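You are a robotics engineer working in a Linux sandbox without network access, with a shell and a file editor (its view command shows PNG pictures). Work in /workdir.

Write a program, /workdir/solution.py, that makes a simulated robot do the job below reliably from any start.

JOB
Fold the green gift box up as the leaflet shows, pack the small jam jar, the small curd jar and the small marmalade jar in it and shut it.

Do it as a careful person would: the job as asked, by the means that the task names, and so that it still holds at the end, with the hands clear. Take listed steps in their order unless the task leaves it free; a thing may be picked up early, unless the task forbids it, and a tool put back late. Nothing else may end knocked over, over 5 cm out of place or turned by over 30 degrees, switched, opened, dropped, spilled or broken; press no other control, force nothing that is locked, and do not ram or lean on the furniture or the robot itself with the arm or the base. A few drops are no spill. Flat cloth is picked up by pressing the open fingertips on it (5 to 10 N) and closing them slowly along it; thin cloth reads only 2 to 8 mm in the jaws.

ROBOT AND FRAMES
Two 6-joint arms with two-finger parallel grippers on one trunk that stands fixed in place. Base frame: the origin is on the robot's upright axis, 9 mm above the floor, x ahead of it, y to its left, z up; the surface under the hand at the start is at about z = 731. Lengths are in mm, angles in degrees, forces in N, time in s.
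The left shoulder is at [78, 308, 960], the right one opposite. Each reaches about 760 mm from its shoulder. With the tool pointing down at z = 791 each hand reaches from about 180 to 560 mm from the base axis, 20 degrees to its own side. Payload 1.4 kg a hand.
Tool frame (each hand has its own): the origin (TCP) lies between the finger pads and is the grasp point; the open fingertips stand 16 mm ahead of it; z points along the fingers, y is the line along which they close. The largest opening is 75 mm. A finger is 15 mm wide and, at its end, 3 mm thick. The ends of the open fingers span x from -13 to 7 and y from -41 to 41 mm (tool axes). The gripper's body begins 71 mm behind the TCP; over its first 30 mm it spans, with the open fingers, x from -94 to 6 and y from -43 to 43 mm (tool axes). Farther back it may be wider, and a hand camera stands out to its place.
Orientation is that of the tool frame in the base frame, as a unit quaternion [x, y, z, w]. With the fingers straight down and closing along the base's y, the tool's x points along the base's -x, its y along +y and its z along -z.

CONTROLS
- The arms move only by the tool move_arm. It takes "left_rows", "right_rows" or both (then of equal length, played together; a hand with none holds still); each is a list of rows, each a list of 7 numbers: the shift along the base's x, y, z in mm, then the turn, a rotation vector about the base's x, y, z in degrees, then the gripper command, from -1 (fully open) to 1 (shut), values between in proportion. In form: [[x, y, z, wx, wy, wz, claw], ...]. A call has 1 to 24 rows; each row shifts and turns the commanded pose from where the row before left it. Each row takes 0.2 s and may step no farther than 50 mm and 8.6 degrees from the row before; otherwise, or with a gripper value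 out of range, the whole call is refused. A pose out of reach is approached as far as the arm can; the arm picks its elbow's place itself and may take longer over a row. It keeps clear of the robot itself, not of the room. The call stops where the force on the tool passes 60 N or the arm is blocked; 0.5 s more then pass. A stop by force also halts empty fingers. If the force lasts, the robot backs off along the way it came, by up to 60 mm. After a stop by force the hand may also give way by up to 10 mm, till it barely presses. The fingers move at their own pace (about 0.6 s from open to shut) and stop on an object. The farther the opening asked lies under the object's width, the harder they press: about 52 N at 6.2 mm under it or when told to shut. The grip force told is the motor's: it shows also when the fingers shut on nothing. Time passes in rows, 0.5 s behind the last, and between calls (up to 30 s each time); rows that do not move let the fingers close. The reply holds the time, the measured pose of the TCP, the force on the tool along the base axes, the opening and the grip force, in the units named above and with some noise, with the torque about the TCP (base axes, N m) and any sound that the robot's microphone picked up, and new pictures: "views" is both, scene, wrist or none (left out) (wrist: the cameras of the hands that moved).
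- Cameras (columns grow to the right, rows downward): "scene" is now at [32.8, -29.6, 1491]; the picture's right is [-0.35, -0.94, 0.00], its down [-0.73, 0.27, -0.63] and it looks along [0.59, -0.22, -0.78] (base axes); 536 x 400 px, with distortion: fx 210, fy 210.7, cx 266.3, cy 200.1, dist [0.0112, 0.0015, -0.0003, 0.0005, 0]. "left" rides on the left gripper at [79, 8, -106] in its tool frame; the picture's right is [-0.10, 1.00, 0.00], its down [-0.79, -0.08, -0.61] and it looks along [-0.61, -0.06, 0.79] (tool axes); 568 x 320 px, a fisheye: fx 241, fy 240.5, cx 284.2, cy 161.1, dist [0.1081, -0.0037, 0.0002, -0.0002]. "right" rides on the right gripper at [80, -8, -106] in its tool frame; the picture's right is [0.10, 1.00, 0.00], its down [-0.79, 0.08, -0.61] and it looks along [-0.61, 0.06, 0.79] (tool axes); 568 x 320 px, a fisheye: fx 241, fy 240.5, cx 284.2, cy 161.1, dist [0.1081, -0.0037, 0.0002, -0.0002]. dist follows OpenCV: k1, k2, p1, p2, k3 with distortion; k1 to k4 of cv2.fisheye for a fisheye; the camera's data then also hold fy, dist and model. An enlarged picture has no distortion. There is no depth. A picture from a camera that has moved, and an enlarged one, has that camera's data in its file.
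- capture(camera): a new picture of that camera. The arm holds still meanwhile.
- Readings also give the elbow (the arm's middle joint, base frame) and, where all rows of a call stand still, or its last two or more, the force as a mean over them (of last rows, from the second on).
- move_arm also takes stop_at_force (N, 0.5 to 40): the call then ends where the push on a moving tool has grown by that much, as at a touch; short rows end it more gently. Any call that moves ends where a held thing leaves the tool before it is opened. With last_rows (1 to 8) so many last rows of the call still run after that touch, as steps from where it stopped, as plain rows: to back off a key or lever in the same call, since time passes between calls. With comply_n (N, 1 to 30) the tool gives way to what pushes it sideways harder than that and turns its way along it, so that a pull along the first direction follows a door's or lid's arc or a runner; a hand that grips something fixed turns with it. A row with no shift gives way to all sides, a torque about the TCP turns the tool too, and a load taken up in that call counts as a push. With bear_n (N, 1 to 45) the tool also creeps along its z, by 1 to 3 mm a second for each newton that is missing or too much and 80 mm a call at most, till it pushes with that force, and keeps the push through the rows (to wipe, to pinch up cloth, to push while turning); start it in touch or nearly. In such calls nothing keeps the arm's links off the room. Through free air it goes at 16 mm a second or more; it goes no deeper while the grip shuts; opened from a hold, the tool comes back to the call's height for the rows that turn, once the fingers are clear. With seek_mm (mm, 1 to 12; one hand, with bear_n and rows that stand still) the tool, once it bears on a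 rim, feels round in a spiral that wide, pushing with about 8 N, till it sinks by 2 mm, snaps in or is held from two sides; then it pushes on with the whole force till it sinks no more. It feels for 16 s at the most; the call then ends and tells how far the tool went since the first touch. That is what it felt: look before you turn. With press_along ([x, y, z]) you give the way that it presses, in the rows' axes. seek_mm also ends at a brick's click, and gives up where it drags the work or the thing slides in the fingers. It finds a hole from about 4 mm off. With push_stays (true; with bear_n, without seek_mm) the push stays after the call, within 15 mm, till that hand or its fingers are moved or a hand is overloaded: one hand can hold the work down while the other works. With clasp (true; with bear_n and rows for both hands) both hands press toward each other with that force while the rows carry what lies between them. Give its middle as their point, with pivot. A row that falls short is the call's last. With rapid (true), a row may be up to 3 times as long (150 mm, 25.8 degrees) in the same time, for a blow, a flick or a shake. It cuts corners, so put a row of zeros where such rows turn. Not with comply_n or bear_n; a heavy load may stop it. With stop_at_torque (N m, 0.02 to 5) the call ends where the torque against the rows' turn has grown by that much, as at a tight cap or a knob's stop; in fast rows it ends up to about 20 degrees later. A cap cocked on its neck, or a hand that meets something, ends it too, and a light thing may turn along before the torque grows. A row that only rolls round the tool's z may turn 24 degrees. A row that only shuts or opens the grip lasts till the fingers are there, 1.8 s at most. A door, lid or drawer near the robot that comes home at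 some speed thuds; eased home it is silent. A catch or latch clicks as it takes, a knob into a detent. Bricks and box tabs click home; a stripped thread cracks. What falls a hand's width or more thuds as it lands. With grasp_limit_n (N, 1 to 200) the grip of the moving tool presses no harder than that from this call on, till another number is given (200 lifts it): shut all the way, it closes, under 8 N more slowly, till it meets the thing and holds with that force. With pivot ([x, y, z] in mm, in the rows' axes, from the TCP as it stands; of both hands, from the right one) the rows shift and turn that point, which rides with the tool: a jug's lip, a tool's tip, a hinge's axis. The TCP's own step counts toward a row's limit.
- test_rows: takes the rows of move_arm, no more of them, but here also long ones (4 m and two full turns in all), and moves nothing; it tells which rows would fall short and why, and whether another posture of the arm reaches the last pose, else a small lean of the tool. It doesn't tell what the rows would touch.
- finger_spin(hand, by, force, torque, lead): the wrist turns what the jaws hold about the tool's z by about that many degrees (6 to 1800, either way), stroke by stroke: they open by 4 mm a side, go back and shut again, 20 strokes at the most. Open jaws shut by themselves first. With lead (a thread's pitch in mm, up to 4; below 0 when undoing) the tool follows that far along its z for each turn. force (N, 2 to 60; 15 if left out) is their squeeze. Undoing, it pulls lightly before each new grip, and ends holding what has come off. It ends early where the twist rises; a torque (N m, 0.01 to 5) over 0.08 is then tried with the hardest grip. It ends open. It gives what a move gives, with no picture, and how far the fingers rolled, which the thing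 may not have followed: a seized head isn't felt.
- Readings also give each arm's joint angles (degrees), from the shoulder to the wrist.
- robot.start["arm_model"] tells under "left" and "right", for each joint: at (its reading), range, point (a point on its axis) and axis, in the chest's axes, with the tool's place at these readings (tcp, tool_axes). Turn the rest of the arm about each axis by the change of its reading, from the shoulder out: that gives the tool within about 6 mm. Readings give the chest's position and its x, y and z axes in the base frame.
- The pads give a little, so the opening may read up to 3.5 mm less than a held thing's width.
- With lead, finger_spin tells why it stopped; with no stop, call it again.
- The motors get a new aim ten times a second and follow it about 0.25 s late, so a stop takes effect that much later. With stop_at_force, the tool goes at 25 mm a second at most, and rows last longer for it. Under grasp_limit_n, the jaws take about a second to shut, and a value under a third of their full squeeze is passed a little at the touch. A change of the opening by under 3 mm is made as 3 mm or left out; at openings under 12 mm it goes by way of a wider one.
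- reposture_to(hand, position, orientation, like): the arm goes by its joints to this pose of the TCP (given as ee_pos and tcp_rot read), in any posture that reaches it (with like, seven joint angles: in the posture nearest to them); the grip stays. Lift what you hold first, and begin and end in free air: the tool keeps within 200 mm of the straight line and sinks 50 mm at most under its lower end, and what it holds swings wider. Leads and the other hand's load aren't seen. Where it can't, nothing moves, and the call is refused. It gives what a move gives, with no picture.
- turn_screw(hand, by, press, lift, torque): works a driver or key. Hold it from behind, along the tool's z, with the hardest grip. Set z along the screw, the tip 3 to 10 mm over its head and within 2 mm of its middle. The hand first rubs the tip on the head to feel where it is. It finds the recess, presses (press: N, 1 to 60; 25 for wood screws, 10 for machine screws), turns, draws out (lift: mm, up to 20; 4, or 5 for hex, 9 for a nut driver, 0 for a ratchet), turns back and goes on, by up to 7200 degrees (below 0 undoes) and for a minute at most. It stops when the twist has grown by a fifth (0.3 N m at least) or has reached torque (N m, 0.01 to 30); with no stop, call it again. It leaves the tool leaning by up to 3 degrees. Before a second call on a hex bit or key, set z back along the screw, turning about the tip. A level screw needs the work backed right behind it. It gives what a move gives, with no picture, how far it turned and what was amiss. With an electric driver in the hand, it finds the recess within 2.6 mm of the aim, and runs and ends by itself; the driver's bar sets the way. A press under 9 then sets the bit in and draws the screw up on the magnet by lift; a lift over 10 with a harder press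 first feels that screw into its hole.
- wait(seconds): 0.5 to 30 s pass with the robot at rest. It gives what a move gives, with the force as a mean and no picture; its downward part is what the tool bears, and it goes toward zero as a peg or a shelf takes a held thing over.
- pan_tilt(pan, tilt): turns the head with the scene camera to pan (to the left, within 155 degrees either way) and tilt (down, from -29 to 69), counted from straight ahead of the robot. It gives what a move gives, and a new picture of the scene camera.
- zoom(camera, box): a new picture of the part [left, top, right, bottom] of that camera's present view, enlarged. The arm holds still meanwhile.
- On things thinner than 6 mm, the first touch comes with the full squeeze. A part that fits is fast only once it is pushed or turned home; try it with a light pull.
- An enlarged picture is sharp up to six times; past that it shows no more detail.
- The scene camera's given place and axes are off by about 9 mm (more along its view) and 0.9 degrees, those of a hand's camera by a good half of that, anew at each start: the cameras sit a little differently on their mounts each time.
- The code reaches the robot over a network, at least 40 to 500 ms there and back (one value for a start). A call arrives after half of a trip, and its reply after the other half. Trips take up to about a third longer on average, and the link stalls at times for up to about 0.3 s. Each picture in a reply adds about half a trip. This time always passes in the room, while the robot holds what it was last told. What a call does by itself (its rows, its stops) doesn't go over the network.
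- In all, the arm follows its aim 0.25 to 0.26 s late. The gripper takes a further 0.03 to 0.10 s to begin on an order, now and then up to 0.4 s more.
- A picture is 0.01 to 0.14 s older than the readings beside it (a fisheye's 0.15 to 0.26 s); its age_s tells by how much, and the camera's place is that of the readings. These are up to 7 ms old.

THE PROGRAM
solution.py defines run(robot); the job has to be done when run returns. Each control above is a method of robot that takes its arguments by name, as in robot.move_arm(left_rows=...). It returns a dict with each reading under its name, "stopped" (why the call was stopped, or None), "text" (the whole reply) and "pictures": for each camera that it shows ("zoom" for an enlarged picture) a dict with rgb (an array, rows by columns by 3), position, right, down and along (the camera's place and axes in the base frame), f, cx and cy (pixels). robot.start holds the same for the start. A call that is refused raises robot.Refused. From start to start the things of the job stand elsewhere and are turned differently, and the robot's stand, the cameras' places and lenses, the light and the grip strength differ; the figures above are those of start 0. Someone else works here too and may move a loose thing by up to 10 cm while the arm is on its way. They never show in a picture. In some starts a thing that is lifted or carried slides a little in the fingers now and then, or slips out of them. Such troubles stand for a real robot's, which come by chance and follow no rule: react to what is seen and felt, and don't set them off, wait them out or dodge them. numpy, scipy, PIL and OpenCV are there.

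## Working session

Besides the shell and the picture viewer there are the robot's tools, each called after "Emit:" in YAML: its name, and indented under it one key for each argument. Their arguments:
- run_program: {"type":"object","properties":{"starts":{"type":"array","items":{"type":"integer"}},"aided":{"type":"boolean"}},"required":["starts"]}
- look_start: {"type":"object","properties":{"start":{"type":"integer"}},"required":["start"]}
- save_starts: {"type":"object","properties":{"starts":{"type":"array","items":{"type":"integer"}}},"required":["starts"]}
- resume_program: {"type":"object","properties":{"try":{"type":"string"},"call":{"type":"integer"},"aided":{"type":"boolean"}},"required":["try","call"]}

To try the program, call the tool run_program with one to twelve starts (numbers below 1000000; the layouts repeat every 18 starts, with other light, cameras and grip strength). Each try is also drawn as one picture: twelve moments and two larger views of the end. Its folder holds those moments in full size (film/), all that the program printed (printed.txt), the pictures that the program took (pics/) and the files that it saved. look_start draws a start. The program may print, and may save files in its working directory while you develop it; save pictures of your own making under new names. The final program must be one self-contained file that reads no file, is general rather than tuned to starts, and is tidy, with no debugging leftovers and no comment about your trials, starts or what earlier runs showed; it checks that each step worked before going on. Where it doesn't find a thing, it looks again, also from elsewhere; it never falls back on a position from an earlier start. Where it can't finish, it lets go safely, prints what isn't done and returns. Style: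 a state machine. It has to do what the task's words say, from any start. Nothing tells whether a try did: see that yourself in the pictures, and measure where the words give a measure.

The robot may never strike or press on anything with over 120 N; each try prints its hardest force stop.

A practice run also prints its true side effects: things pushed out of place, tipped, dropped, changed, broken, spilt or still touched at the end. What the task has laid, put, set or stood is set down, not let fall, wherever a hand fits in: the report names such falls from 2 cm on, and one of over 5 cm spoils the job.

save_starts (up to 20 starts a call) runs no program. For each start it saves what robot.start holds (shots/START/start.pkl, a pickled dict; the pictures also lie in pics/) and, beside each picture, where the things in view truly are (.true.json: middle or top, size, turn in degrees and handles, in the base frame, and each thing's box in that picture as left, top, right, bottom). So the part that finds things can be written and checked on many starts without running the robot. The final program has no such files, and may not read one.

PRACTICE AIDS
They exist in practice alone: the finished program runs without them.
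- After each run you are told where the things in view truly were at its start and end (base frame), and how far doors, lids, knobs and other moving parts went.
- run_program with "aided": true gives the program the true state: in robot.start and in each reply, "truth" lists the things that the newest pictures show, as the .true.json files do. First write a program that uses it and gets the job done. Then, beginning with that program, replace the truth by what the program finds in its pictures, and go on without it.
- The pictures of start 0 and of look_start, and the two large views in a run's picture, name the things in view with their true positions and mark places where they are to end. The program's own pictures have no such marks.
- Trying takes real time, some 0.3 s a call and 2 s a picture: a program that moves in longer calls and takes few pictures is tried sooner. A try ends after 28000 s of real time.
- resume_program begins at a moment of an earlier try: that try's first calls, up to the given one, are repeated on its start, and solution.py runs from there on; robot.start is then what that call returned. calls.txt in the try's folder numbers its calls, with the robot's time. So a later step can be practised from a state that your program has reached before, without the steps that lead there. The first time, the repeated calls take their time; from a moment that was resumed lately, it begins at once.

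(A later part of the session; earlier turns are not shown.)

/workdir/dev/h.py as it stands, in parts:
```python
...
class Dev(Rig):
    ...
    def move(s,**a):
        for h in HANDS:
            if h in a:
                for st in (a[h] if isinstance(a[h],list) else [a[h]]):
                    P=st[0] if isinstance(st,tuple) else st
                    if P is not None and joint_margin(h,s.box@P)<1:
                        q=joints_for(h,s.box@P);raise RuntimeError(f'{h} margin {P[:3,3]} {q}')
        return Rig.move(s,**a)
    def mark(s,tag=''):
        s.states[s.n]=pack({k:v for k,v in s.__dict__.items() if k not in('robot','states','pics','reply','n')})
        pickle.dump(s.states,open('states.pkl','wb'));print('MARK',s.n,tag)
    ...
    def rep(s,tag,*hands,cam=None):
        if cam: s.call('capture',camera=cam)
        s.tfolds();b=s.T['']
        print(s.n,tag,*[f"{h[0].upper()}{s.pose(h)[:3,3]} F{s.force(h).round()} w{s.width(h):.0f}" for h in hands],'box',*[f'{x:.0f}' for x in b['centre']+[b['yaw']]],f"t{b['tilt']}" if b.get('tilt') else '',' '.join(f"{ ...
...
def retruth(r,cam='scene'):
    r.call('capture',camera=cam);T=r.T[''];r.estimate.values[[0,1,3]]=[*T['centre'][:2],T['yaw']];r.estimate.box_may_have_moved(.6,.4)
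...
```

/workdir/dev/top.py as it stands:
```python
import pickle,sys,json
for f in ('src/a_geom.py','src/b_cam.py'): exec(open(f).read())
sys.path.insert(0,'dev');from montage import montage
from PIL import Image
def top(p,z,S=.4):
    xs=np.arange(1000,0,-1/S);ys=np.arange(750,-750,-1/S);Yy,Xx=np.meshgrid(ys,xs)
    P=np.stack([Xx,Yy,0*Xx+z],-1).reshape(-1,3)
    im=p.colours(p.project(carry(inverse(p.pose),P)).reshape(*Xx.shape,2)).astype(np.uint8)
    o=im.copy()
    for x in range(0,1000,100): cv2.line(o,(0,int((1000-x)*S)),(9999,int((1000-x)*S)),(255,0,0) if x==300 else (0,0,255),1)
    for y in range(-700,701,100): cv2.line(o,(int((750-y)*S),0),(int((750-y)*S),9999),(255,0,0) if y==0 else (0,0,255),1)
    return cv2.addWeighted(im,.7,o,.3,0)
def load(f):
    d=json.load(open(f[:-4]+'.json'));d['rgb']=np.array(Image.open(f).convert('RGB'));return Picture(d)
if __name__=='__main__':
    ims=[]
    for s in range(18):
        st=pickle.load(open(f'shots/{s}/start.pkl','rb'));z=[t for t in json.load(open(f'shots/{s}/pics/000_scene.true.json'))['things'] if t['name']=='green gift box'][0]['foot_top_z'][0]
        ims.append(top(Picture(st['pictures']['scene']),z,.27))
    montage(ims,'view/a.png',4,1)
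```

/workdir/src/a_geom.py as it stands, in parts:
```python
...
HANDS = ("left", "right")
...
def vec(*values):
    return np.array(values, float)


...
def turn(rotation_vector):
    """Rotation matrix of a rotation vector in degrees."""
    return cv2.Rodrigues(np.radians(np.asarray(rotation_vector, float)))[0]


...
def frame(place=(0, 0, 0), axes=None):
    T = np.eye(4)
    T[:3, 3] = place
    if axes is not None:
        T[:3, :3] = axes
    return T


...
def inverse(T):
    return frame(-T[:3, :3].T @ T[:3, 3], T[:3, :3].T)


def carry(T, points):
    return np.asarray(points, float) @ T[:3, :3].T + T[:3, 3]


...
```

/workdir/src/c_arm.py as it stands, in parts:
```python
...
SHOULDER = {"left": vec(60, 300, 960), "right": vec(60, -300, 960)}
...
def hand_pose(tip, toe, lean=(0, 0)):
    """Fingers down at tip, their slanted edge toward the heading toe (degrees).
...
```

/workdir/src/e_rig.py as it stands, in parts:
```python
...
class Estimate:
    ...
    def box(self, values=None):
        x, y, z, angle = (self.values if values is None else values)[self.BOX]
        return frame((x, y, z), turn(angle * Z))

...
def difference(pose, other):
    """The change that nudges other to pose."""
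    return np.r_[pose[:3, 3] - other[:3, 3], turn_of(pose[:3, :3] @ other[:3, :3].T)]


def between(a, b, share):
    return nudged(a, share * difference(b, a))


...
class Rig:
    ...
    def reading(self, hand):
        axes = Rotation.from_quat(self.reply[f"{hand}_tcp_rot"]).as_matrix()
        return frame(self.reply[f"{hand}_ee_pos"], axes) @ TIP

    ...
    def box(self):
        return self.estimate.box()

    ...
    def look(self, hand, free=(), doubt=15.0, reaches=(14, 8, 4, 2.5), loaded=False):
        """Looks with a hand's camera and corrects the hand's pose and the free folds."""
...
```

```bash
cd /workdir; cat src/d_see.py src/e_rig.py; cat dev/h.py dev/mk.sh dev/off.py dev/chk.py
```

```text
# ---------------------------------------------------------------- the box in pictures

def dense_outline(corners):
    corners = np.asarray(corners, float)
    return np.concatenate([np.linspace(a, b, max(1, int(np.linalg.norm(b - a) / 8)), endpoint=False)
                           for a, b in zip(corners, np.roll(corners, -1, 0))])


RIMS = {name: along_outline(panel[3], 4.0) for name, panel in PANELS.items()}
FACES = {name: dense_outline(panel[3]) for name, panel in PANELS.items()}


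def box_mask(picture, view, frames, scale=2):
    """The box drawn into the picture; view takes box points to the camera's frame."""
    mask = np.zeros((picture.height * scale, picture.width * scale), np.uint8)
    for name, T in frames.items():
        for z in (0, BOARD / 2, BOARD):
            pixels = (picture.project(carry(view @ T, at_height(FACES[name], z))) + 0.5) * scale - 0.5
            cv2.fillPoly(mask, [np.round(pixels * 8).astype(np.int32)], 1, shift=3)
    return mask


def silhouette(picture, view, folds):
    """Rows of: panel number, point on the flat blank, its pixel, outward normal in the picture."""
    frames = panel_frames(folds)
    mask = box_mask(picture, view, frames).astype(np.float32)
    rows = []
    for number, (name, T) in enumerate(frames.items()):
        points, directions = RIMS[name]
        V = view @ T
        under, normals = image_normals(picture, carry(V, at_height(points, 0)),
                                       at_height(directions, 0) @ V[:3, :3].T)
        over = picture.project(carry(V, at_height(points, BOARD)))
        middle = (under + over) / 2
        step = normals * (abs(((over - under) * normals).sum(1, keepdims=True)) / 2 + 2)
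        ahead = sample(mask, (middle + step) * 2 + 0.5) > 0.5
        behind = sample(mask, (middle - step) * 2 + 0.5) > 0.5
        normals = np.where(ahead[:, None], -normals, normals)
        upper = ((over - under) * normals).sum(1) > 0
        pixels = np.where(upper[:, None], over, under)
        free = sample(mask, (pixels + 5 * normals) * 2 + 0.5) < 0.5
        keep = (ahead != behind) & free & picture.holds(pixels, 4)
        rows.append(np.column_stack([np.full(len(points), number), points, upper * BOARD,
                                     pixels, normals])[keep])
    return np.concatenate(rows)


def find_card_edges(picture, pixels, normals, reach):
    """Along each normal, the place where green card gives way to something lighter."""
    offsets = np.arange(-reach - 6, reach + 2.1, 0.5)
    rgb = picture.colours(pixels[:, None] + offsets[:, None] * normals[:, None])
    green = greenness(rgb) > 0.12
    inside = np.roll(green, 4, 1) | np.roll(green, 8, 1) | np.roll(green, 12, 1)
    found, strength = steepest_rise(rgb[..., 0], offsets,
                                    inside & ~np.roll(green, -4, 1) & (abs(offsets) <= reach))
    return pixels + found[:, None] * normals, strength > 50


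def fit_box(picture, camera, folds, free, prior, reaches):
    """Fits the camera's pose in the box frame, and the free folds, to the box's outline.

    prior is the covariance of these unknowns. Returns their change, its covariance and
    the numbers of outline points that fit and that were looked for.
    """
    root = np.linalg.cholesky(prior)

    def state(values):
        change = root @ values
        return (inverse(nudged(camera, change)),
                {**folds, **{name: folds[name] + d for name, d in zip(free, change[6:])}})

    values = np.zeros(len(prior))
    for reach in reaches:
        rows = silhouette(picture, *state(values))
        sought = len(rows)
        if not sought:
            return np.zeros(len(prior)), prior, 0, 0
        seen, found = find_card_edges(picture, rows[:, 4:6], rows[:, 6:8], reach)
        rows, seen = rows[found], seen[found]

        def residuals(v):
            view, angles = state(v)
            T = np.array(list(panel_frames(angles).values()))[rows[:, 0].astype(int)]
            points = np.einsum("nij,nj->ni", T[:, :3, :3], rows[:, 1:4]) + T[:, :3, 3]
            return ((picture.project(carry(view, points)) - seen) * rows[:, 6:8]).sum(1)

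        values, covariance = solve(residuals, values, np.full(len(values), 0.4), max(0.6, reach / 5), 2)
    fitting = int(np.sum(abs(residuals(values)) < 1.2))
    return root @ values, root @ covariance @ root.T / 0.4 ** 2, fitting, sought


# ---------------------------------------------------------------- where things truly are

class Estimate:
    """Kalman filter over the box's place, each arm's errors and the head camera's error."""

    BOX = slice(0, 4)  # x, y, table height, heading
    PART = {"left": slice(4, 22), "right": slice(22, 40), "scene": slice(40, 46)}
    # joint offsets, sag of three joints, fingertip shift, shoulder shift, shoulder turn
    ARM_SPREAD = [1, 1, 1, 3, 3, 3] + [0.7] * 3 + [1.2] * 3 + [7] * 3 + [0.6] * 3

    def __init__(self):
        self.values = np.zeros(46)
        self.covariance = np.diag(vec(0, 0, 12, 0, *self.ARM_SPREAD * 2, 6, 6, 8, 0.6, 0.6, 0.6) ** 2)

    def box(self, values=None):
        x, y, z, angle = (self.values if values is None else values)[self.BOX]
        return frame((x, y, z), turn(angle * Z))

    def box_may_have_moved(self, shift, angle):
        self.covariance[self.BOX, self.BOX] += np.diag(vec(shift, shift, 0, angle) ** 2)

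    def true_pose(self, part, read, values=None):
        """The true pose of a hand, or of the head camera, that is read as given."""
        e = (self.values if values is None else values)[self.PART[part]]
        if part == "scene":
            return nudged(read, e)
        q = joints_for(part, read)
        if q is None:
            return read
        links = link_frames(part, q)
        hand = (links[5][:3, 3] + links[6][:3, 3]) / 2
        across = links[0][:3, 0]
        levers = [(hand - links[joint][:3, 3]) @ across / 400 for joint in (1, 2, 3)]
        q = q + e[:6] + vec(0, *(e[6:9] * levers), 0, 0)
        return frame(e[12:15]) @ about(SHOULDER[part], e[15:18]) @ link_frames(part, q)[-1] @ frame(e[9:12])

    def reading_for(self, hand, pose):
        """The reading at which the hand truly has the pose."""
        read = pose
        for _ in range(3):
            read = nudged(read, difference(pose, self.true_pose(hand, read)))
        return read

    def update(self, view_of, slack, fit):
        """Takes in a picture. view_of(values) is its camera in the box frame, slack the
        part of that which the filter doesn't model, and fit(camera, prior) the fit."""
        camera = view_of(self.values)
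        jacobian = np.column_stack([difference(view_of(self.values + 0.01 * step), camera) / 0.01
                                    for step in np.eye(len(self.values))])
        prior = jacobian @ self.covariance @ jacobian.T + np.diag(slack ** 2)
        change, covariance = fit(camera, prior)
        gain = self.covariance @ jacobian.T @ np.linalg.inv(prior)
        self.values = self.values + gain @ change
        self.covariance = self.covariance - gain @ (prior - covariance) @ gain.T
        return nudged(camera, change)


def difference(pose, other):
    """The change that nudges other to pose."""
    return np.r_[pose[:3, 3] - other[:3, 3], turn_of(pose[:3, :3] @ other[:3, :3].T)]


def between(a, b, share):
    return nudged(a, share * difference(b, a))


# ---------------------------------------------------------------- the robot

class Rig:
    """The robot, moved and watched in the frame of the box."""

    def __init__(self, robot):
        self.robot = robot
        self.reply = robot.start
        self.estimate = Estimate()
        self.folds = dict.fromkeys(CREASES, 0.0)
        self.aim = {hand: self.reading(hand) for hand in HANDS}
        self.opening = {hand: self.width(hand) for hand in HANDS}
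        self.trim = {hand: np.zeros(6) for hand in HANDS}
        self.nominal_mount, self.mount = {}, {}
        for hand in HANDS:
            picture = Picture(robot.start["pictures"][hand])
            self.nominal_mount[hand] = inverse(self.reading(hand)) @ picture.pose
            self.mount[hand], _ = calibrate_mount(picture, self.nominal_mount[hand], self.width(hand))

    def call(self, control, **arguments):
        reply = getattr(self.robot, control)(**arguments)
        if "left_ee_pos" in reply:
            self.reply = reply
        return reply

    def reading(self, hand):
        axes = Rotation.from_quat(self.reply[f"{hand}_tcp_rot"]).as_matrix()
        return frame(self.reply[f"{hand}_ee_pos"], axes) @ TIP

    def width(self, hand):
        return self.reply[f"{hand}_grip_width"]

    def force(self, hand):
        return self.box[:3, :3].T @ self.reply.get(f"{hand}_mean force", self.reply[f"{hand}_force"])

    @property
    def box(self):
        return self.estimate.box()

    def pose(self, hand, read=None):
        """The hand's true pose in the box frame."""
        read = self.reading(hand) if read is None else read
        return inverse(self.box) @ nudged(self.estimate.true_pose(hand, read), self.trim[hand])

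    def aimed(self, hand):
        return self.pose(hand, self.aim[hand])

    def reading_for(self, hand, pose):
        return self.estimate.reading_for(hand, nudged(self.box @ pose, -self.trim[hand]))

    def move(self, speed=150.0, rest=0, **arguments):
        """Moves each named hand through its list of poses (box frame), or of (pose, opening).

        The hands' lists are played together; other arguments go to move_arm.
        """
        paths = {hand: arguments.pop(hand) for hand in HANDS if hand in arguments}
        paths = {hand: path if isinstance(path, list) else [path] for hand, path in paths.items()}
        rows = {hand: [] for hand in paths}
        for index in range(max(map(len, paths.values()))):
            legs, count = {}, 1
            for hand, path in paths.items():
                stop = path[index] if index < len(path) else None
                pose, opening = stop if isinstance(stop, tuple) else (stop, self.opening[hand])
                goal = self.aim[hand] if pose is None else self.reading_for(hand, pose)
                legs[hand] = (self.aim[hand], goal, self.opening[hand], opening)
                change = difference(goal, self.aim[hand])
                count = max(count, math.ceil(np.linalg.norm(change[:3]) / (0.2 * speed)),
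                            math.ceil(np.linalg.norm(change[3:]) / min(8.0, speed / 12)))
                self.aim[hand], self.opening[hand] = goal, opening
            for hand, (a, b, was, now) in legs.items():
                tools = [between(a, b, i / count) @ inverse(TIP) for i in range(count + 1)]
                rows[hand] += [[*difference(tools[i + 1], tools[i]), claw(was + (now - was) * (i + 1) / count)]
                               for i in range(count)]
        for hand in rows:
            rows[hand] += [[0] * 6 + [claw(self.opening[hand])]] * rest
        for first in range(0, len(next(iter(rows.values()))), 24):
            part = {f"{hand}_rows": np.round(r[first:first + 24], 4).tolist() for hand, r in rows.items()}
            reply = self.call("move_arm", **part, **arguments)
            if reply["stopped"] or "out of reach" in reply["text"]:
                self.aim.update({hand: self.reading(hand) for hand in rows})
                return False
        return True

    def look(self, hand, free=(), doubt=15.0, reaches=(14, 8, 4, 2.5), loaded=False):
        """Looks with a hand's camera and corrects the hand's pose and the free folds."""
        picture = Picture(self.call("capture", camera=hand)["pictures"][hand])
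        read = picture.pose @ inverse(self.nominal_mount[hand])
        estimate, counts = self.estimate, []

        def view_of(values):
            return inverse(estimate.box(values)) @ estimate.true_pose(hand, read, values) @ self.mount[hand]

        def fit(camera, prior):
            whole = np.diag(np.full(6 + len(free), doubt ** 2))
            whole[:6, :6] = prior
            change, covariance, *found = fit_box(picture, camera, self.folds, free, whole, reaches)
            counts.extend(found)
            for name, d in zip(free, change[6:]):
                self.folds[name] += d
            return change[:6], covariance[:6, :6]

        slack = vec(0.8, 0.8, 0.5, 0.15, 0.15, 0.15) * (4 if loaded else 1)
        camera = estimate.update(view_of, slack, fit)
        self.trim[hand] = difference(self.box @ camera @ inverse(self.mount[hand]), estimate.true_pose(hand, read))
        return counts


def claw(opening):
    return float(np.clip(1 - 2 * opening / FULL_OPENING, -1, 1))

import pickle, copy, os
np.set_printoptions(precision=1,suppress=True,linewidth=200)
def tname(n):
    n=n.replace('green gift box','').strip().replace('wall top','top').replace(' wall','').replace('lid wing','wing').replace('tuck ','')
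    return n
SHORT=lambda n:''.join(w[0] for w in n.split()) if ' ' in n else n
class Dev(Rig):
    def __init__(s,robot,state=None):
        s.robot=robot;s.n=0;s.T={};s.states={};s.pics=[]
        if state:
            S=pickle.load(open('/workdir/runs/'+state[0]+'/states.pkl','rb'))
            s.n=state[1];s.__dict__.update(unpack(S[s.n]));s.reply=robot.start
        else:
            Rig.__init__(s,robot);s.take(robot.start)
            T=s.T[''];s.estimate.values[:4]=[*T['centre'][:2],T['centre'][2]-1.5,T['yaw']];s.estimate.box_may_have_moved(1,.5);s.estimate.covariance[2,2]=1
    def take(s,r):
        s.fresh={tname(t['name']):t for t in r.get('truth',[])};s.T.update(s.fresh)
    def call(s,control,**a):
        r=Rig.call(s,control,**a);s.n+=1;s.take(r)
        odd=[l for l in r['text'].split('\n') if not l.startswith(('time_s','left_','right_','chest','head','left joints','right joints')) and control=='move_arm']
        if odd or r.get('stopped'): print('  !',s.n,r.get('stopped'),' | '.join(odd)[:220])
        return r
    def move(s,**a):
        for h in HANDS:
            if h in a:
                for st in (a[h] if isinstance(a[h],list) else [a[h]]):
                    P=st[0] if isinstance(st,tuple) else st
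                    if P is not None and joint_margin(h,s.box@P)<1:
                        q=joints_for(h,s.box@P);raise RuntimeError(f'{h} margin {P[:3,3]} {q}')
        return Rig.move(s,**a)
    def mark(s,tag=''):
        s.states[s.n]=pack({k:v for k,v in s.__dict__.items() if k not in('robot','states','pics','reply','n')})
        pickle.dump(s.states,open('states.pkl','wb'));print('MARK',s.n,tag)
    def tfolds(s):
        for k,t in s.fresh.items():
            if 'now' in t: s.folds[k]=t['now']
    def rep(s,tag,*hands,cam=None):
        if cam: s.call('capture',camera=cam)
        s.tfolds();b=s.T['']
        print(s.n,tag,*[f"{h[0].upper()}{s.pose(h)[:3,3]} F{s.force(h).round()} w{s.width(h):.0f}" for h in hands],'box',*[f'{x:.0f}' for x in b['centre']+[b['yaw']]],f"t{b['tilt']}" if b.get('tilt') else '',' '.join(f"{SHORT(k)}={t['now']:.0f}" for k,t in s.fresh.items() if abs(t.get('now',0))>0.9))
    def settle(s,h,P,n=2):
        for i in range(n):
            e=difference(P,s.pose(h))
            if np.linalg.norm(e[:3])<.8: break
            s.move(**{h:nudged(s.aimed(h),e*.8)},rest=1)
def pack(d):
    d=dict(d);d['estimate']=dict(d['estimate'].__dict__);return copy.deepcopy(d)
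def unpack(d):
    e=Estimate();e.__dict__.update(d['estimate']);d['estimate']=e;return d
def sync(r,*hands):
    for h in hands:
        r.move(**{h:[None]},rest=3);r.aim[h]=r.reading(h)
def retruth(r,cam='scene'):
    r.call('capture',camera=cam);T=r.T[''];r.estimate.values[[0,1,3]]=[*T['centre'][:2],T['yaw']];r.estimate.box_may_have_moved(.6,.4)
def test(r,h,*Ps,world=True):
    rows=[];a=r.aim[h]@inverse(TIP)
    for P in Ps:
        b=(P if world else r.reading_for(h,P))@inverse(TIP);rows.append([*map(float,difference(b,a)),1.]);a=b
    return r.robot.test_rows(**{h+'_rows':rows})
def padpose(tip,toe,lean,op,out):
    P=hand_pose(tip,toe,lean);s=np.sign(P[:3,1]@out)
    return P@frame((0,-s*op/2,0))
def mirror(P): return np.diag([-1.,1,1,1])@P@np.diag([1.,-1,1,1])
def up(P,z): return nudged(P,vec(0,0,z,0,0,0))
#!/bin/bash
cd /workdir; cat src/[a-e]_*.py dev/h.py "$@" > solution.py; python3 -m py_compile solution.py
import pickle,json,glob,sys
for f in sorted(glob.glob('/workdir/src/[a-e]_*.py')): exec(open(f).read())
np.set_printoptions(precision=1,suppress=True,linewidth=200)
def truth(s):
    th={}
    for c in ('left','right','scene'):
        for t in json.load(open(f'/workdir/shots/{s}/pics/000_{c}.true.json'))['things']: th[t['name']]=t
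    return th
def boxof(s):
    b=truth(s)['green gift box'];return frame((*b['centre'][:2],b['foot_top_z'][0]),turn(b['yaw']*Z))
# offline clearance checks
exec(open('/workdir/dev/off.py').read())
def hand_parts(w,side=1):
    parts={}
    for nm,s in (('f+',1),('f-',-1)):
        p=[]
        for h in np.arange(0,87,3.):
            t=np.interp(h,[0,27,60,87],[2.7,7.4,21,22]);x0=max(-94,-6.2-0.92*h)
            for x in np.linspace(x0,6.3,max(2,int((6.3-x0)/5)+1)):
                tt=t if x>-12 else np.interp(x,[x0,-12],[max(2.7,t*.6),t])
                p+=[(x,s*w/2,-h),(x,s*(w/2+tt),-h)]
        parts[nm]=np.array(p)
    def box(a,b,st=7):
        g=np.stack(np.meshgrid(*[np.linspace(i,j,int(abs(j-i)/st)+2) for i,j in zip(a,b)]),-1).reshape(-1,3)
        return g[(np.isclose(g,a)|np.isclose(g,b)).any(1)]
    parts['body']=box((-94,-45,-120),(7,45,-78))
    parts['wrist']=box((-78,-34,-215),(-10,34,-120),9)
    parts['cam']=np.r_[box((60,-8*side-22,-155),(105,-8*side+22,-112)),box((0,-15,-145),(60,15,-122))]
    return parts
DM={}
for n,p in PANELS.items():
    m=np.ones((1400,1400),np.uint8);cv2.fillPoly(m,[np.round((np.array(p[3],float)+350)*2).astype(np.int32)],0)
    DM[n]=cv2.distanceTransform(m,cv2.DIST_L2,5)/2
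def panel_dist(pts,folds):
    out={}
    for n,T in panel_frames(folds).items():
        q=carry(inverse(T),pts);i=np.clip(np.round((q[:,:2]+350)*2).astype(int),0,1399)
        out[n]=np.hypot(DM[n][i[:,1],i[:,0]],np.maximum(0,abs(q[:,2]-1.5)-1.5))
    return out
SH=lambda n:''.join(w[0] for w in n.split()) if ' ' in n else n
def check(tag,hand,P,w,folds={},other=None,boxes=((400,0,740,-90),),near=8):
    parts=hand_parts(w,1 if hand=='right' else -1);msg=[]
    for nm,p in parts.items():
        q=carry(P,p)
        if nm[0]!='f' and q[:,2].min()<near+4: msg.append(f'{nm}:table {q[:,2].min():.0f}')
        for n,d in panel_dist(q,folds).items():
            if d.min()<near: msg.append(f'{nm}:{SH(n)} {d.min():.0f}'+(f'@{-p[d.argmin(),2]:.0f}' if nm[0]=='f' else ''))
    if other is not None:
        from scipy.spatial import cKDTree
        o=carry(other[0],np.concatenate(list(hand_parts(other[1],-1 if hand=='right' else 1).values())))
        msg.append(f'other {cKDTree(o).query(carry(P,np.concatenate(list(parts.values()))))[0].min():.0f}')
    ms=[]
    for b in boxes:
        W=frame(b[:3],turn(b[3]*Z))@P;ms.append(f'{joint_margin(hand,W):.0f}/{body_gap(W):.0f}')
    print(f'{tag:10s}',P[:3,3],'m',' '.join(ms),'|',', '.join(msg))
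def body_gap(W):
    c=carry(W,[-20,0,-103]);h=(c[2]-850)/100;return c[0]-247+36.5*h+13*max(h,-1.4)**2
def mirror(P): return np.diag([-1.,1,1,1])@P@np.diag([1.,-1,1,1])
def padpose(tip,toe,lean,op,out):
    P=hand_pose(tip,toe,lean);s=np.sign(P[:3,1]@out)
    return P@frame((0,-s*op/2,0))
```

View /workdir/start0/pics/000_scene.png

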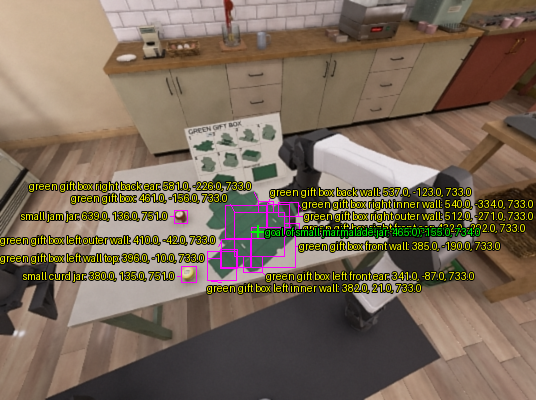

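```bash
cd /workdir; cat dev/e15.py dev/e14.py dev/e12.py dev/e11.py dev/e10.py; ls runs | tail -12; ls runs/024_start10; ls view | head -50; cat shots/0/pics/000_scene.true.json | head -c 3000
```

```text
def run(robot):
    r=Dev(robot,('023_start10',8));zt=r.box[2,3]
    S=lambda u,z:hand_pose([u,77,z],90,(5,-25))
    r.move(left=(mirror(S(150,90)),0),right=S(150,90),rest=1)
    r.move(left=mirror(S(150,20)),right=S(150,20),rest=2);print(r.look('left'),r.look('right'))
    r.move(left=mirror(S(150,-4)),right=S(150,-4),speed=40,rest=1)
    r.move(left=mirror(S(134,-4)),right=S(134,-4),speed=40,rest=2);r.rep('squeeze','left','right',cam='scene')
    G=inverse(r.box)@frame((400,0,zt),turn(-90*Z))
    r.move(left=[between(np.eye(4),G,t)@mirror(S(134,-4)) for t in (.25,.5,.75,1)],right=[between(np.eye(4),G,t)@S(134,-4) for t in (.25,.5,.75,1)],speed=50,rest=2)
    retruth(r);r.rep('moved','left','right')
    r.move(left=[mirror(S(152,0)),mirror(S(152,100))],right=[S(152,0),S(152,100)],rest=2);retruth(r);print(r.look('left'),r.look('right'));r.rep('free','left','right');r.mark()
def run(robot):
    r=Dev(robot)
    W=lambda P:inverse(r.box)@P
    r.move(right=W(hand_pose([330,-200,880],30)),left=W(hand_pose([250,520,930],30)),rest=2)
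    rng=np.random.default_rng(0);out=[];h='right';q0=r.aim[h]
    while len(out)<500:
        a=rng.uniform(0,360);l=rng.uniform(0,60)
        P=hand_pose([rng.uniform(130,400),rng.uniform(-450,150),rng.uniform(730,860)],rng.uniform(-80,170),(l*cos(a),l*sin(a)))
        if min(joint_margin(h,between(q0,P,t)) for t in np.linspace(0,1,8))<2: continue
        q=joints_for(h,P)
        if q[2]<135 and q[0]<55: continue
        t=test(r,h,P);out.append((P,t['text']))
    pickle.dump((q0,out),open('probe.pkl','wb'))
    for P,t in out[:4]: print(t)
def run(robot):
    r=Dev(robot,('019_start12',43))
    R=lambda u,z,l:hand_pose([u,10,z],90,(l,0))
    r.move(right=[R(215,70,30),R(245,60,40),R(240,10,50)],rest=2);r.look('right',free=['right inner']);r.rep('low','right')
    def A(a,rad=44,hx=163.1): return R(hx+rad*cos(a)+3.5*sin(a),1.5+rad*sin(a)-3.5*cos(a),max(10,min(50,115-a)))
    r.move(right=A(15),speed=50)
    a0=15
    for top in (60,90,110,130,150,170):
        r.move(right=[A(a) for a in np.arange(a0+5,top+1,5)],speed=70,rest=3);r.rep(f'a{top}','right',cam='right')
        a0=max(15,top-100)
        r.move(right=[A(a) for a in np.arange(top-5,a0-1,-5)],speed=70,rest=3);r.rep(f'back','right',cam='right')
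        r.mark()
    r.call('wait',seconds=30);r.rep('wait','right',cam='right');r.mark()
def padpose(tip,toe,lean,op,out):
    P=hand_pose(tip,toe,lean);s=np.sign(P[:3,1]@out)
    return P@frame((0,-s*op/2,0))
def run(robot):
    r=Dev(robot)
    L=lambda z:hand_pose([0,0,z],0,(-10,0))
    R=lambda u,z,l=7:padpose([u,25,z],90,(l,0),60,X)
    r.move(left=(L(80),70),right=(R(235,100),60),rest=2);print(r.look('left',reaches=(30,20,12,6,3)),r.look('right',reaches=(30,20,12,6,3)))
    r.move(left=L(20),right=R(235,20),rest=2);print(r.look('left'),r.look('right'))
    r.move(left=L(0),speed=50,rest=1)
    r.move(left=[None],rest=8,bear_n=30,push_stays=True);r.rep('pin','left');r.mark()
    r.settle('right',R(232,20))
    r.move(right=R(232,-2),speed=30,rest=2);r.rep('down','right',cam='right')
    r.move(right=R(222,-2),speed=30,rest=2);r.rep('in','right',cam='right');r.mark()
    a=list(-r.box[:3,0])
    r.move(right=[None],rest=6,bear_n=14,press_along=a);r.rep('bear','right','left',cam='right')
    for i in range(6):
        r.call('move_arm',right_rows=[[0,0,2.5,0,0,0,claw(60)]]*2,bear_n=14,press_along=a);r.rep('up','right',cam='right')
        if r.pose('right')[0,3]<R(215,0)[0,3]:break
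    r.mark()
def run(robot):
    r=Dev(robot)
    L=lambda z:hand_pose([0,140,z],-90,(0,-20))
    R=lambda v,z,l=45:hand_pose([0,v,z],180,(0,l))
    r.move(left=(L(80),30),right=(R(300,120),0),rest=2);print(r.look('left',reaches=(30,20,12,6,3)),r.look('right',reaches=(30,20,12,6,3)))
    r.move(left=L(20),right=R(300,30),rest=2);print(r.look('left'),r.look('right'))
    r.move(left=L(-25),speed=50,rest=2);r.rep('pin','left');r.mark()
    r.move(right=[R(305,-25),R(275,-25)],speed=50,rest=2);r.rep('under','right',cam='right')
    def A(a,l=50,rad=44): return R(214.3+rad*cos(a)+4*sin(a),1.5+rad*sin(a)-4*cos(a),l)
    for a in (-25,-20,-15,-10,0,10):
        r.move(right=A(a),speed=40,rest=3);r.rep(f'a{a}','right',cam='scene')
    r.move(right=A(-25),speed=40,rest=3);r.rep(f'back','right',cam='scene')
    for top in (40,70,90,110,130):
        r.move(right=[A(a) for a in range(0,top+1,10)],speed=60,rest=3);r.rep(f'a{top}','right',cam='scene')
        r.move(right=[A(a) for a in range(top,-1,-10)],speed=60,rest=3);r.rep(f'back','right',cam='scene')
    r.call('wait',seconds=20);r.rep(f'wait','right',cam='scene')
    r.mark()
013_start10
014_start7
015_start12
016_start12
017_start12
018_start12
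019_start12
020_start12
021_start10
022_start13
023_start10
024_start10
calls.txt
film
film.png
pics
printed.txt
solution.py
states.pkl
a.png
b.png
{"time_s": 0.0, "things": [{"name": "green gift box", "centre": [461.0, -156.0, 733.0], "size": [186.0, 103.0, 3.0], "yaw": -66.0, "tilt": 0, "foot_top_z": [731.0, 734.0], "box": [234, 212, 284, 256]}, {"name": "small jam jar", "centre": [639.0, 136.0, 751.0], "size": [43.0, 43.0, 40.0], "yaw": -176.0, "tilt": 0, "foot_top_z": [731.0, 771.0], "box": [174, 210, 187, 223]}, {"name": "green gift box inside", "top": [465.0, -155.0, 734.0], "size": [142.0, 76.0], "yaw": -66.0}, {"name": "small curd jar", "centre": [380.0, 135.0, 751.0], "size": [43.0, 43.0, 40.0], "yaw": -108.0, "tilt": 0, "foot_top_z": [731.0, 771.0], "box": [181, 266, 196, 282]}, {"name": "small marmalade jar", "centre": [583.0, -428.0, 751.0], "size": [43.0, 43.0, 40.0], "yaw": -117.0, "tilt": 0, "foot_top_z": [731.0, 771.0]}, {"name": "green gift box front wall", "centre": [385.0, -190.0, 733.0], "moves": "turns", "axis": [-0.41, 0.91, 0.0], "pivot": [414.0, -177.0, 733.0], "now": 0.0, "shut_open": [90.0, 0.0], "box": [251, 227, 295, 267]}, {"name": "green gift box right front ear", "centre": [432.0, -292.0, 733.0], "handles": [[442.0, -306.0, 733.0]], "moves": "turns", "axis": [-0.91, -0.41, 0.0], "pivot": [421.0, -273.0, 733.0], "now": -0.0, "shut_open": [90.0, 0.0], "box": [284, 223, 299, 236]}, {"name": "green gift box left front ear", "centre": [341.0, -87.0, 733.0], "handles": [[337.0, -70.0, 733.0]], "moves": "turns", "axis": [0.91, 0.41, 0.0], "pivot": [348.0, -108.0, 733.0], "now": -0.0, "shut_open": [90.0, 0.0], "box": [243, 256, 262, 272]}, {"name": "green gift box right outer wall", "centre": [512.0, -271.0, 733.0], "moves": "turns", "axis": [-0.91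, -0.41, 0.0], "pivot": [499.0, -242.0, 733.0], "now": -0.0, "shut_open": [90.0, 0.0], "box": [267, 204, 289, 227]}, {"name": "green gift box right wall top", "centre": [526.0, -303.0, 733.0], "moves": "turns", "axis": [-0.91, -0.41, 0.0], "pivot": [524.0, -299.0, 733.0], "now": -0.0, "shut_open": [90.0, 0.0]}, {"name": "green gift box left outer wall", "centre": [410.0, -42.0, 733.0], "moves": "turns", "axis": [0.91, 0.41, 0.0], "pivot": [423.0, -71.0, 733.0], "now": -0.0, "shut_open": [90.0, 0.0], "box": [221, 239, 250, 267]}, {"name": "green gift box right inner wall", "centre": [540.0, -334.0, 733.0], "handles": [[549.0, -355.0, 733.0]], "moves": "turns", "axis": [-0.91, -0.41, 0.0], "pivot": [527.0, -306.0, 733.0], "now": -0.0, "shut_open": [90.0, 0.0], "box": [278, 202, 298, 216]}, {"name": "green gift box left wall top", "centre": [396.0, -10.0, 733.0], "moves": "turns", "axis": [0.91, 0.41, 0.0], "pivot": [397.0, -14.0, 733.0], "now": -0.0, "shut_open": [90.0, 0.0], "box": [220, 249, 237, 268]}, {"name": "green gift box back wall", "centre": [537.0, -123.0, 733.0], "moves": "turns", "axis": [0.41, -0.91, 0.0], "pivot": [508.0, -136.0, 733.0], "now": -0.0, "shut_open": [90.0, 0.0], "box": [225, 205, 266, 238]}, {"name": "green gift box right back ear", "centre": [581.0, -226.0, 733.0], "handles": [[585.0, -243.0, 733.0
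```

```bash
cd /workdir; cat dev/top2.py; python3 dev/top2.py; ls -la view; ls runs/001*/pics runs/002*/pics | head -30
```

```text
import sys,pickle,json
sys.path.insert(0,'dev')
src=open('dev/top.py').read().split("if __name__")[0];exec(src)
S=.27
ims=[]
for s in range(18):
    st=pickle.load(open(f'shots/{s}/start.pkl','rb'))
    th={}
    for c in ('left','right','scene'):
        for t in json.load(open(f'shots/{s}/pics/000_{c}.true.json'))['things']: th[t['name']]=t
    b=th['green gift box'];z=b['foot_top_z'][0]
    im=top(Picture(st['pictures']['scene']),z,S)
    px=lambda p:(int((750-p[1])*S),int((1000-p[0])*S))
    B=frame((*b['centre'][:2],0),turn(b['yaw']*Z))
    for n,p in PANELS.items():
        cv2.polylines(im,[np.array([px(q) for q in carry(B,at_height(np.array(p[3],float),0))])],True,(0,255,0),1)
    for n,t in th.items():
        if n.endswith('jar') and 'centre' in t: cv2.circle(im,px(t['centre']),int(21.5*S),(255,0,255),2)
    ims.append(im[20:250,20:385])
montage(ims,'view/a.png',4,1)
total 2744
drwxr-xr-x  2 agent agent    4096 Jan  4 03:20 .
drwxr-xr-x 10 agent agent    4096 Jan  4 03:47 ..
-rw-r--r--  1 agent agent 1997622 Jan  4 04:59 a.png
-rw-r--r--  1 agent agent  799941 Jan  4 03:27 b.png
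runs/002_start7/pics:
000_left.json
000_left.png
000_right.json
000_right.png
000_scene.json
000_scene.png
001_zoom.json
001_zoom.png
002_zoom.json
002_zoom.png
003_zoom.json
003_zoom.png
004_zoom.json
004_zoom.png
005_zoom.json
005_zoom.png
006_zoom.json
006_zoom.png
007_zoom.json
007_zoom.pngls: cannot access 'runs/001*/pics': No such file or directory
```

View /workdir/view/a.png

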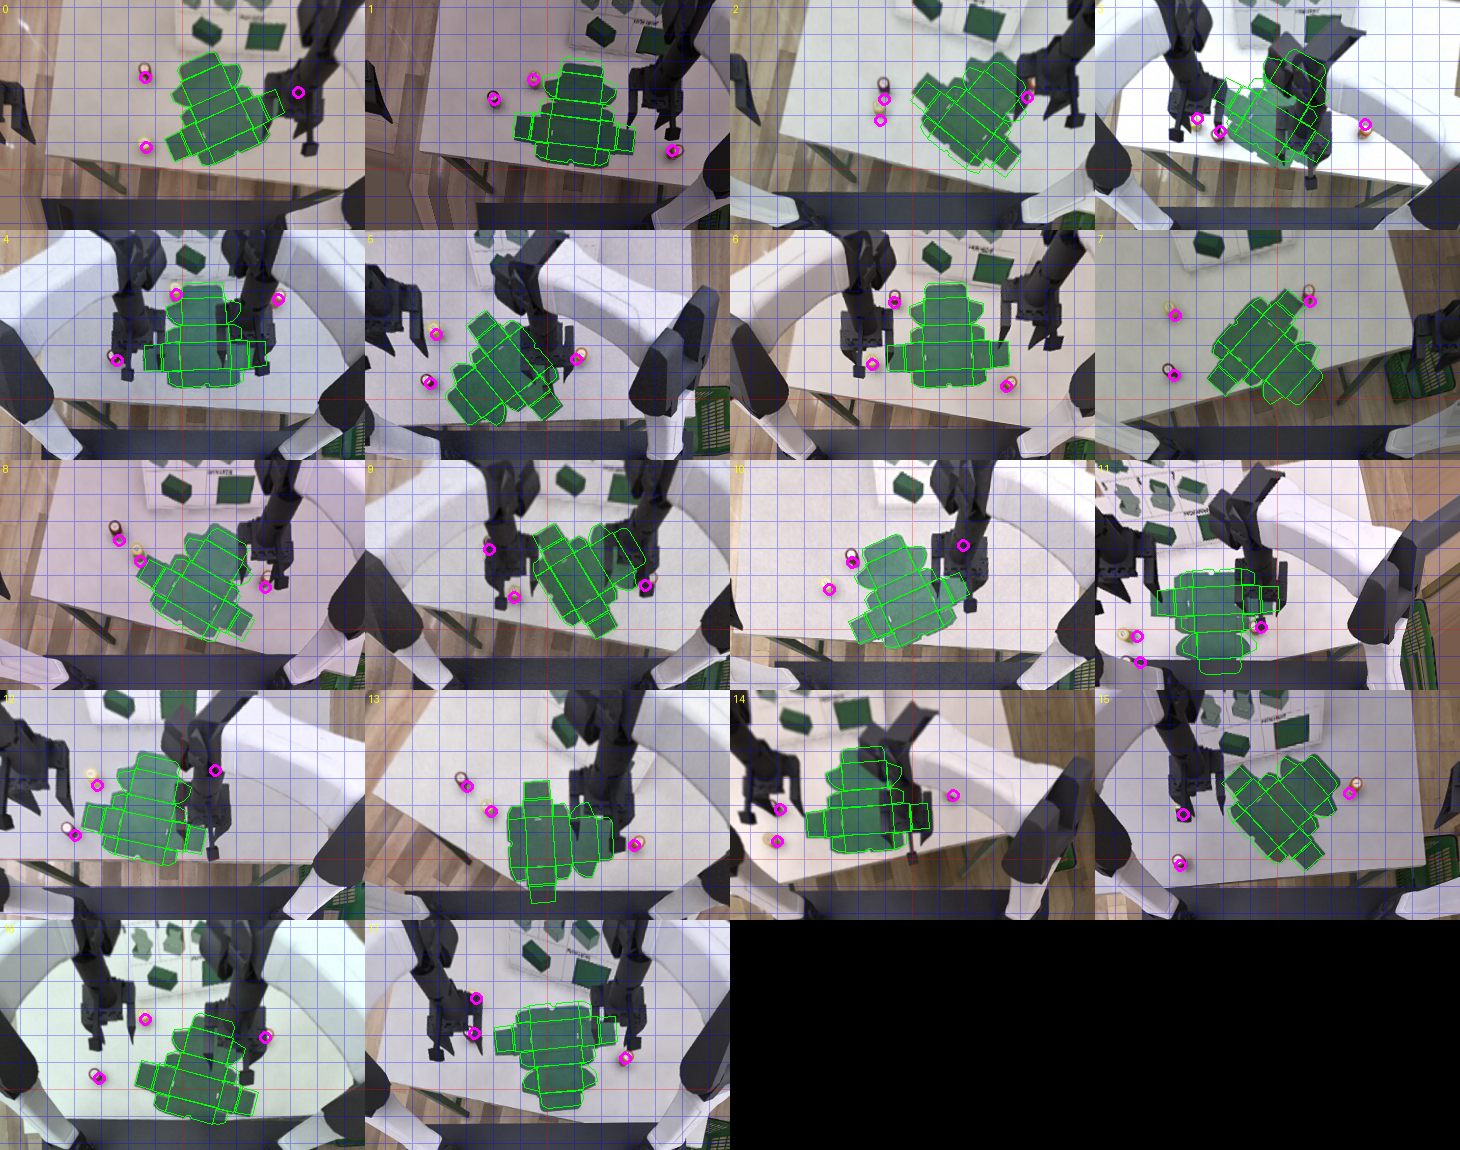

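```bash
cd /workdir; python3 dev/montage.py view/b.png 3 0.6 runs/002_start7/pics/00[1-6]_zoom.png; cat dev/top.py dev/montage.py
```

```text
import pickle,sys,json
for f in ('src/a_geom.py','src/b_cam.py'): exec(open(f).read())
sys.path.insert(0,'dev');from montage import montage
from PIL import Image
def top(p,z,S=.4):
    xs=np.arange(1000,0,-1/S);ys=np.arange(750,-750,-1/S);Yy,Xx=np.meshgrid(ys,xs)
    P=np.stack([Xx,Yy,0*Xx+z],-1).reshape(-1,3)
    im=p.colours(p.project(carry(inverse(p.pose),P)).reshape(*Xx.shape,2)).astype(np.uint8)
    o=im.copy()
    for x in range(0,1000,100): cv2.line(o,(0,int((1000-x)*S)),(9999,int((1000-x)*S)),(255,0,0) if x==300 else (0,0,255),1)
    for y in range(-700,701,100): cv2.line(o,(int((750-y)*S),0),(int((750-y)*S),9999),(255,0,0) if y==0 else (0,0,255),1)
    return cv2.addWeighted(im,.7,o,.3,0)
def load(f):
    d=json.load(open(f[:-4]+'.json'));d['rgb']=np.array(Image.open(f).convert('RGB'));return Picture(d)
if __name__=='__main__':
    ims=[]
    for s in range(18):
        st=pickle.load(open(f'shots/{s}/start.pkl','rb'));z=[t for t in json.load(open(f'shots/{s}/pics/000_scene.true.json'))['things'] if t['name']=='green gift box'][0]['foot_top_z'][0]
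        ims.append(top(Picture(st['pictures']['scene']),z,.27))
    montage(ims,'view/a.png',4,1)
import sys, numpy as np
from PIL import Image, ImageDraw
def montage(files, out, cols=3, scale=1.0, labels=None, crop=None):
    ims=[Image.open(f).convert('RGB') if isinstance(f,str) else Image.fromarray(f) for f in files]
    if crop: ims=[i.crop(crop) for i in ims]
    ims=[i.resize((int(i.width*scale),int(i.height*scale)),Image.LANCZOS) for i in ims]
    w=max(i.width for i in ims);h=max(i.height for i in ims)
    rows=(len(ims)+cols-1)//cols
    M=Image.new('RGB',(w*cols,h*rows))
    for k,i in enumerate(ims):
        d=ImageDraw.Draw(i); d.text((3,3),str(labels[k]) if labels else (files[k][-30:] if isinstance(files[k],str) else str(k)),fill=(255,255,0))
        M.paste(i,((k%cols)*w,(k//cols)*h))
    M.save(out)
if __name__=='__main__':
    montage(sys.argv[4:],sys.argv[1],int(sys.argv[2]),float(sys.argv[3]))
```

```bash
cd /workdir; cat > dev/e16.py <<'EOF'
def easy(hand,tip):
    """world pose with the fingertips at tip, comfortable for the arm"""
    d=tip[:2]-SHOULDER[hand][:2];far=np.linalg.norm(d);d=d/far
    lean=-d*np.clip((far-430)/4,0,45)+vec(np.clip((290-tip[0])/1.7,0,40),0)
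    return hand_pose(tip,math.degrees(math.atan2(d[1],d[0])),lean)
def run(robot):
    r=Dev(robot,('024_start10',21));zt=r.box[2,3]
    B0=r.box;B1=frame((410,0,zt),turn(-100*Z))
    def P(h,t,off,z):
        s=1 if h=='right' else -1
        p=carry(between(B0,B1,t),[s*(137.3+off),-s*(52.2+off),z])
        return inverse(r.box)@easy(h,p)
    r.move(**{h:(P(h,0,14,60),0) for h in HANDS},rest=1)
    r.move(**{h:P(h,0,14,12) for h in HANDS},rest=2);print(r.look('left'),r.look('right'));r.rep('low',*HANDS)
    for h in HANDS:r.aim[h]=r.reading(h)
    r.move(**{h:P(h,0,14,5) for h in HANDS},rest=1);r.rep('low',*HANDS)
    kw=dict(bear_n=2,press_along=[0,0,-1])
    r.move(**{h:[None] for h in HANDS},rest=3,**kw);r.rep('land',*HANDS)
    r.move(**{h:P(h,0,3,5) for h in HANDS},speed=30,rest=1,**kw);r.rep('in',*HANDS,cam='scene')
    for t in (.33,.67,1):
        r.move(**{h:[P(h,t-.16,3,5),P(h,t,3,5)] for h in HANDS},speed=50,**kw);r.rep('t',*HANDS,cam='scene');print('   want',*[P(h,t,3,0)[:3,3] for h in HANDS])
    r.move(**{h:[P(h,1,12,10),P(h,1,14,100)] for h in HANDS},rest=2);retruth(r);print(r.look('left'),r.look('right'));r.rep('free',*HANDS);print([difference(r.aim[h],r.reading(h)) for h in HANDS]);r.mark()
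EOF
dev/mk.sh dev/e16.py
```

```text
(no output)
```

Emit:
resume_program:
  try: "024_start10"
  call: 21
  aided: true

```text
start 10: the program ran to its end; ended at 56 s after 18 calls; force stops 0; side effects: none; picture: runs/025_start10/film.png
truly, at the start (base frame, mm): green gift box middle [378.0, 13.0, 750.0], turned -66.0 degrees; small jam jar middle [547.0, 221.0, 768.0], turned -179.0 degrees; green gift box inside top [381.0, 14.0, 751.0], turned -66.0 degrees; small curd jar middle [448.0, 307.0, 768.0], turned 30.0 degrees; small marmalade jar middle [609.0, -188.0, 768.0], turned 60.0 degrees; green gift box right front ear middle [350.0, -124.0, 750.0], turned to -0.0 degrees (shut 90.0, open 0.0); green gift box front wall middle [302.0, -22.0, 750.0], turned to 0.0 degrees (shut 90.0, open 0.0); green gift box right outer wall middle [429.0, -101.0, 750.0], turned to -0.0 degrees (shut 90.0, open 0.0); green gift box right wall top middle [444.0, -133.0, 750.0], turned to -0.0 degrees (shut 90.0, open 0.0); green gift box right inner wall middle [458.0, -164.0, 750.0], turned to -0.0 degrees (shut 90.0, open 0.0); green gift box right back ear middle [498.0, -56.0, 750.0], turned to 0.0 degrees (shut 90.0, open 0.0); green gift box left front ear middle [257.0, 81.0, 750.0], turned to -0.0 degrees (shut 90.0, open 0.0); green gift box back wall middle [454.0, 47.0, 750.0], turned to -0.0 degrees (shut 90.0, open 0.0); green gift box left outer wall middle [326.0, 126.0, 750.0], turned to -0.0 degrees (shut 90.0, open 0.0); green gift box left wall top middle [312.0, 158.0, 750.0], turned to -0.0 degrees (shut 90.0, open 0.0); green gift box left back ear middle [406.0, 149.0, 750.0], turned to 0.0 degrees (shut 90.0, open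 0.0)
truly, at the end (base frame, mm): green gift box middle [388.0, -2.0, 750.0], turned -89.0 degrees; small jam jar middle [547.0, 221.0, 768.0], turned -179.0 degrees; green gift box inside top [392.0, -1.0, 751.0], turned -89.0 degrees; small curd jar middle [418.0, 444.0, 768.0], turned 31.0 degrees; small marmalade jar middle [609.0, -188.0, 768.0], turned 60.0 degrees; green gift box right front ear middle [309.0, -116.0, 750.0], turned to 0.1 degrees (shut 90.0, open 0.0); green gift box left back ear middle [467.0, 113.0, 750.0], turned to 0.1 degrees (shut 90.0, open 0.0); green gift box left lid wing middle [550.0, 108.0, 750.0], turned to 0.0 degrees (shut 90.0, open 0.0); green gift box right outer wall middle [391.0, -127.0, 750.0], turned to -0.0 degrees (shut 90.0, open 0.0); green gift box right wall top middle [392.0, -161.0, 750.0], turned to -0.0 degrees (shut 90.0, open 0.0); green gift box right inner wall middle [393.0, -195.0, 750.0], turned to 0.0 degrees (shut 90.0, open 0.0); green gift box left outer wall middle [385.0, 123.0, 750.0], turned to -0.0 degrees (shut 90.0, open 0.0); green gift box left wall top middle [384.0, 158.0, 750.0], turned to 0.0 degrees (shut 90.0, open 0.0); green gift box left inner wall middle [383.0, 192.0, 750.0], turned to 0.0 degrees (shut 90.0, open 0.0); green gift box back wall middle [471.0, 1.0, 750.0], turned to -0.0 degrees (shut 90.0, open 0.0); green gift box front wall middle [305.0, -4.0, 750.0], turned to -0.0 degrees (shut 90.0, open 0.0)
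truly, parts that move: green gift box right front ear turns from 90 (shut) to 0 (open) degrees: -0 at the start, -0 to 0.1 on the way, 0.1 at the end; green gift box front wall turns from 90 (shut) to 0 (open) degrees: 0 at the start, 0 to 0 on the way, -0 at the end; green gift box right outer wall turns from 90 (shut) to 0 (open) degrees: -0 at the start, -0 to 0.1 on the way, -0 at the end; green gift box right wall top turns from 90 (shut) to 0 (open) degrees: -0 at the start, -0 to -0 on the way, -0 at the end; green gift box right inner wall turns from 90 (shut) to 0 (open) degrees: -0 at the start, -0 to -0 on the way, 0 at the end; green gift box right back ear turns from 90 (shut) to 0 (open) degrees: 0 at the start, 0 to 0 on the way, 0 at the end; green gift box left front ear turns from 90 (shut) to 0 (open) degrees: -0 at the start, -0 to -0 on the way, 0 at the end; green gift box back wall turns from 90 (shut) to 0 (open) degrees: -0 at the start, -0 to -0 on the way, -0 at the end
[218, 368] [244, 382]
25 low L[-151.3   68.    13.9] F[0. 0. 1.] w0 R[150.3 -61.1  15.9] F[0. 0. 0.] w0 box 371 10 750 -69  
26 low L[-150.7   66.2    5.1] F[-0. -1.  0.] w0 R[151.8 -66.    5.5] F[1. 1. 0.] w0 box 371 10 750 -69  
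27 land L[-150.4   66.2   -1.3] F[-1. -0.  2.] w0 R[152.2 -66.5  -0.6] F[ 0. -1.  3.] w0 box 371 10 750 -69  
29 in L[-148.8   64.3   -1.2] F[-3.  1.  3.] w0 R[150.7 -65.8  -0.5] F[ 2. -2.  2.] w0 box 371 10 750 -69  
31 t L[-148.1   66.7   -0.6] F[-5. -5.  4.] w0 R[150.3 -66.3  -0.8] F[3. 1. 6.] w0 box 371 10 750 -69  
   want [-120.5   89.5   -0. ] [136.6 -68.1  -0. ]
33 t L[-106.9  110.2   -1.4] F[-4. -5.  4.] w0 R[149.7 -67.1  -0.6] F[4. 4. 5.] w0 box 391 -6 750 -78  
   want [-96.1 122.6  -0. ] [128.  -79.2  -0. ]
35 t L[-100.3  116.7   -1.6] F[-4. -4.  7.] w0 R[147.3 -69.   -0.6] F[6. 2. 6.] w0 box 393 -6 750 -80  
   want [-68.8 151.4  -0. ] [116.2 -86.7  -0. ]
[192, 240] [291, 401]
39 free L[-133.7  111.1   78.1] F[ 1.  1. -2.] w0 R[139.4 -72.2  80.2] F[ 1. -1. -2.] w0 box 388 -2 750 -89  
[array([ 3.6,  1.9, 21.7, -0.3, -1. ,  0.7]), array([-0.1,  4.1, 19.8,  0.8, -0. , -0.3])]
MARK 39
```

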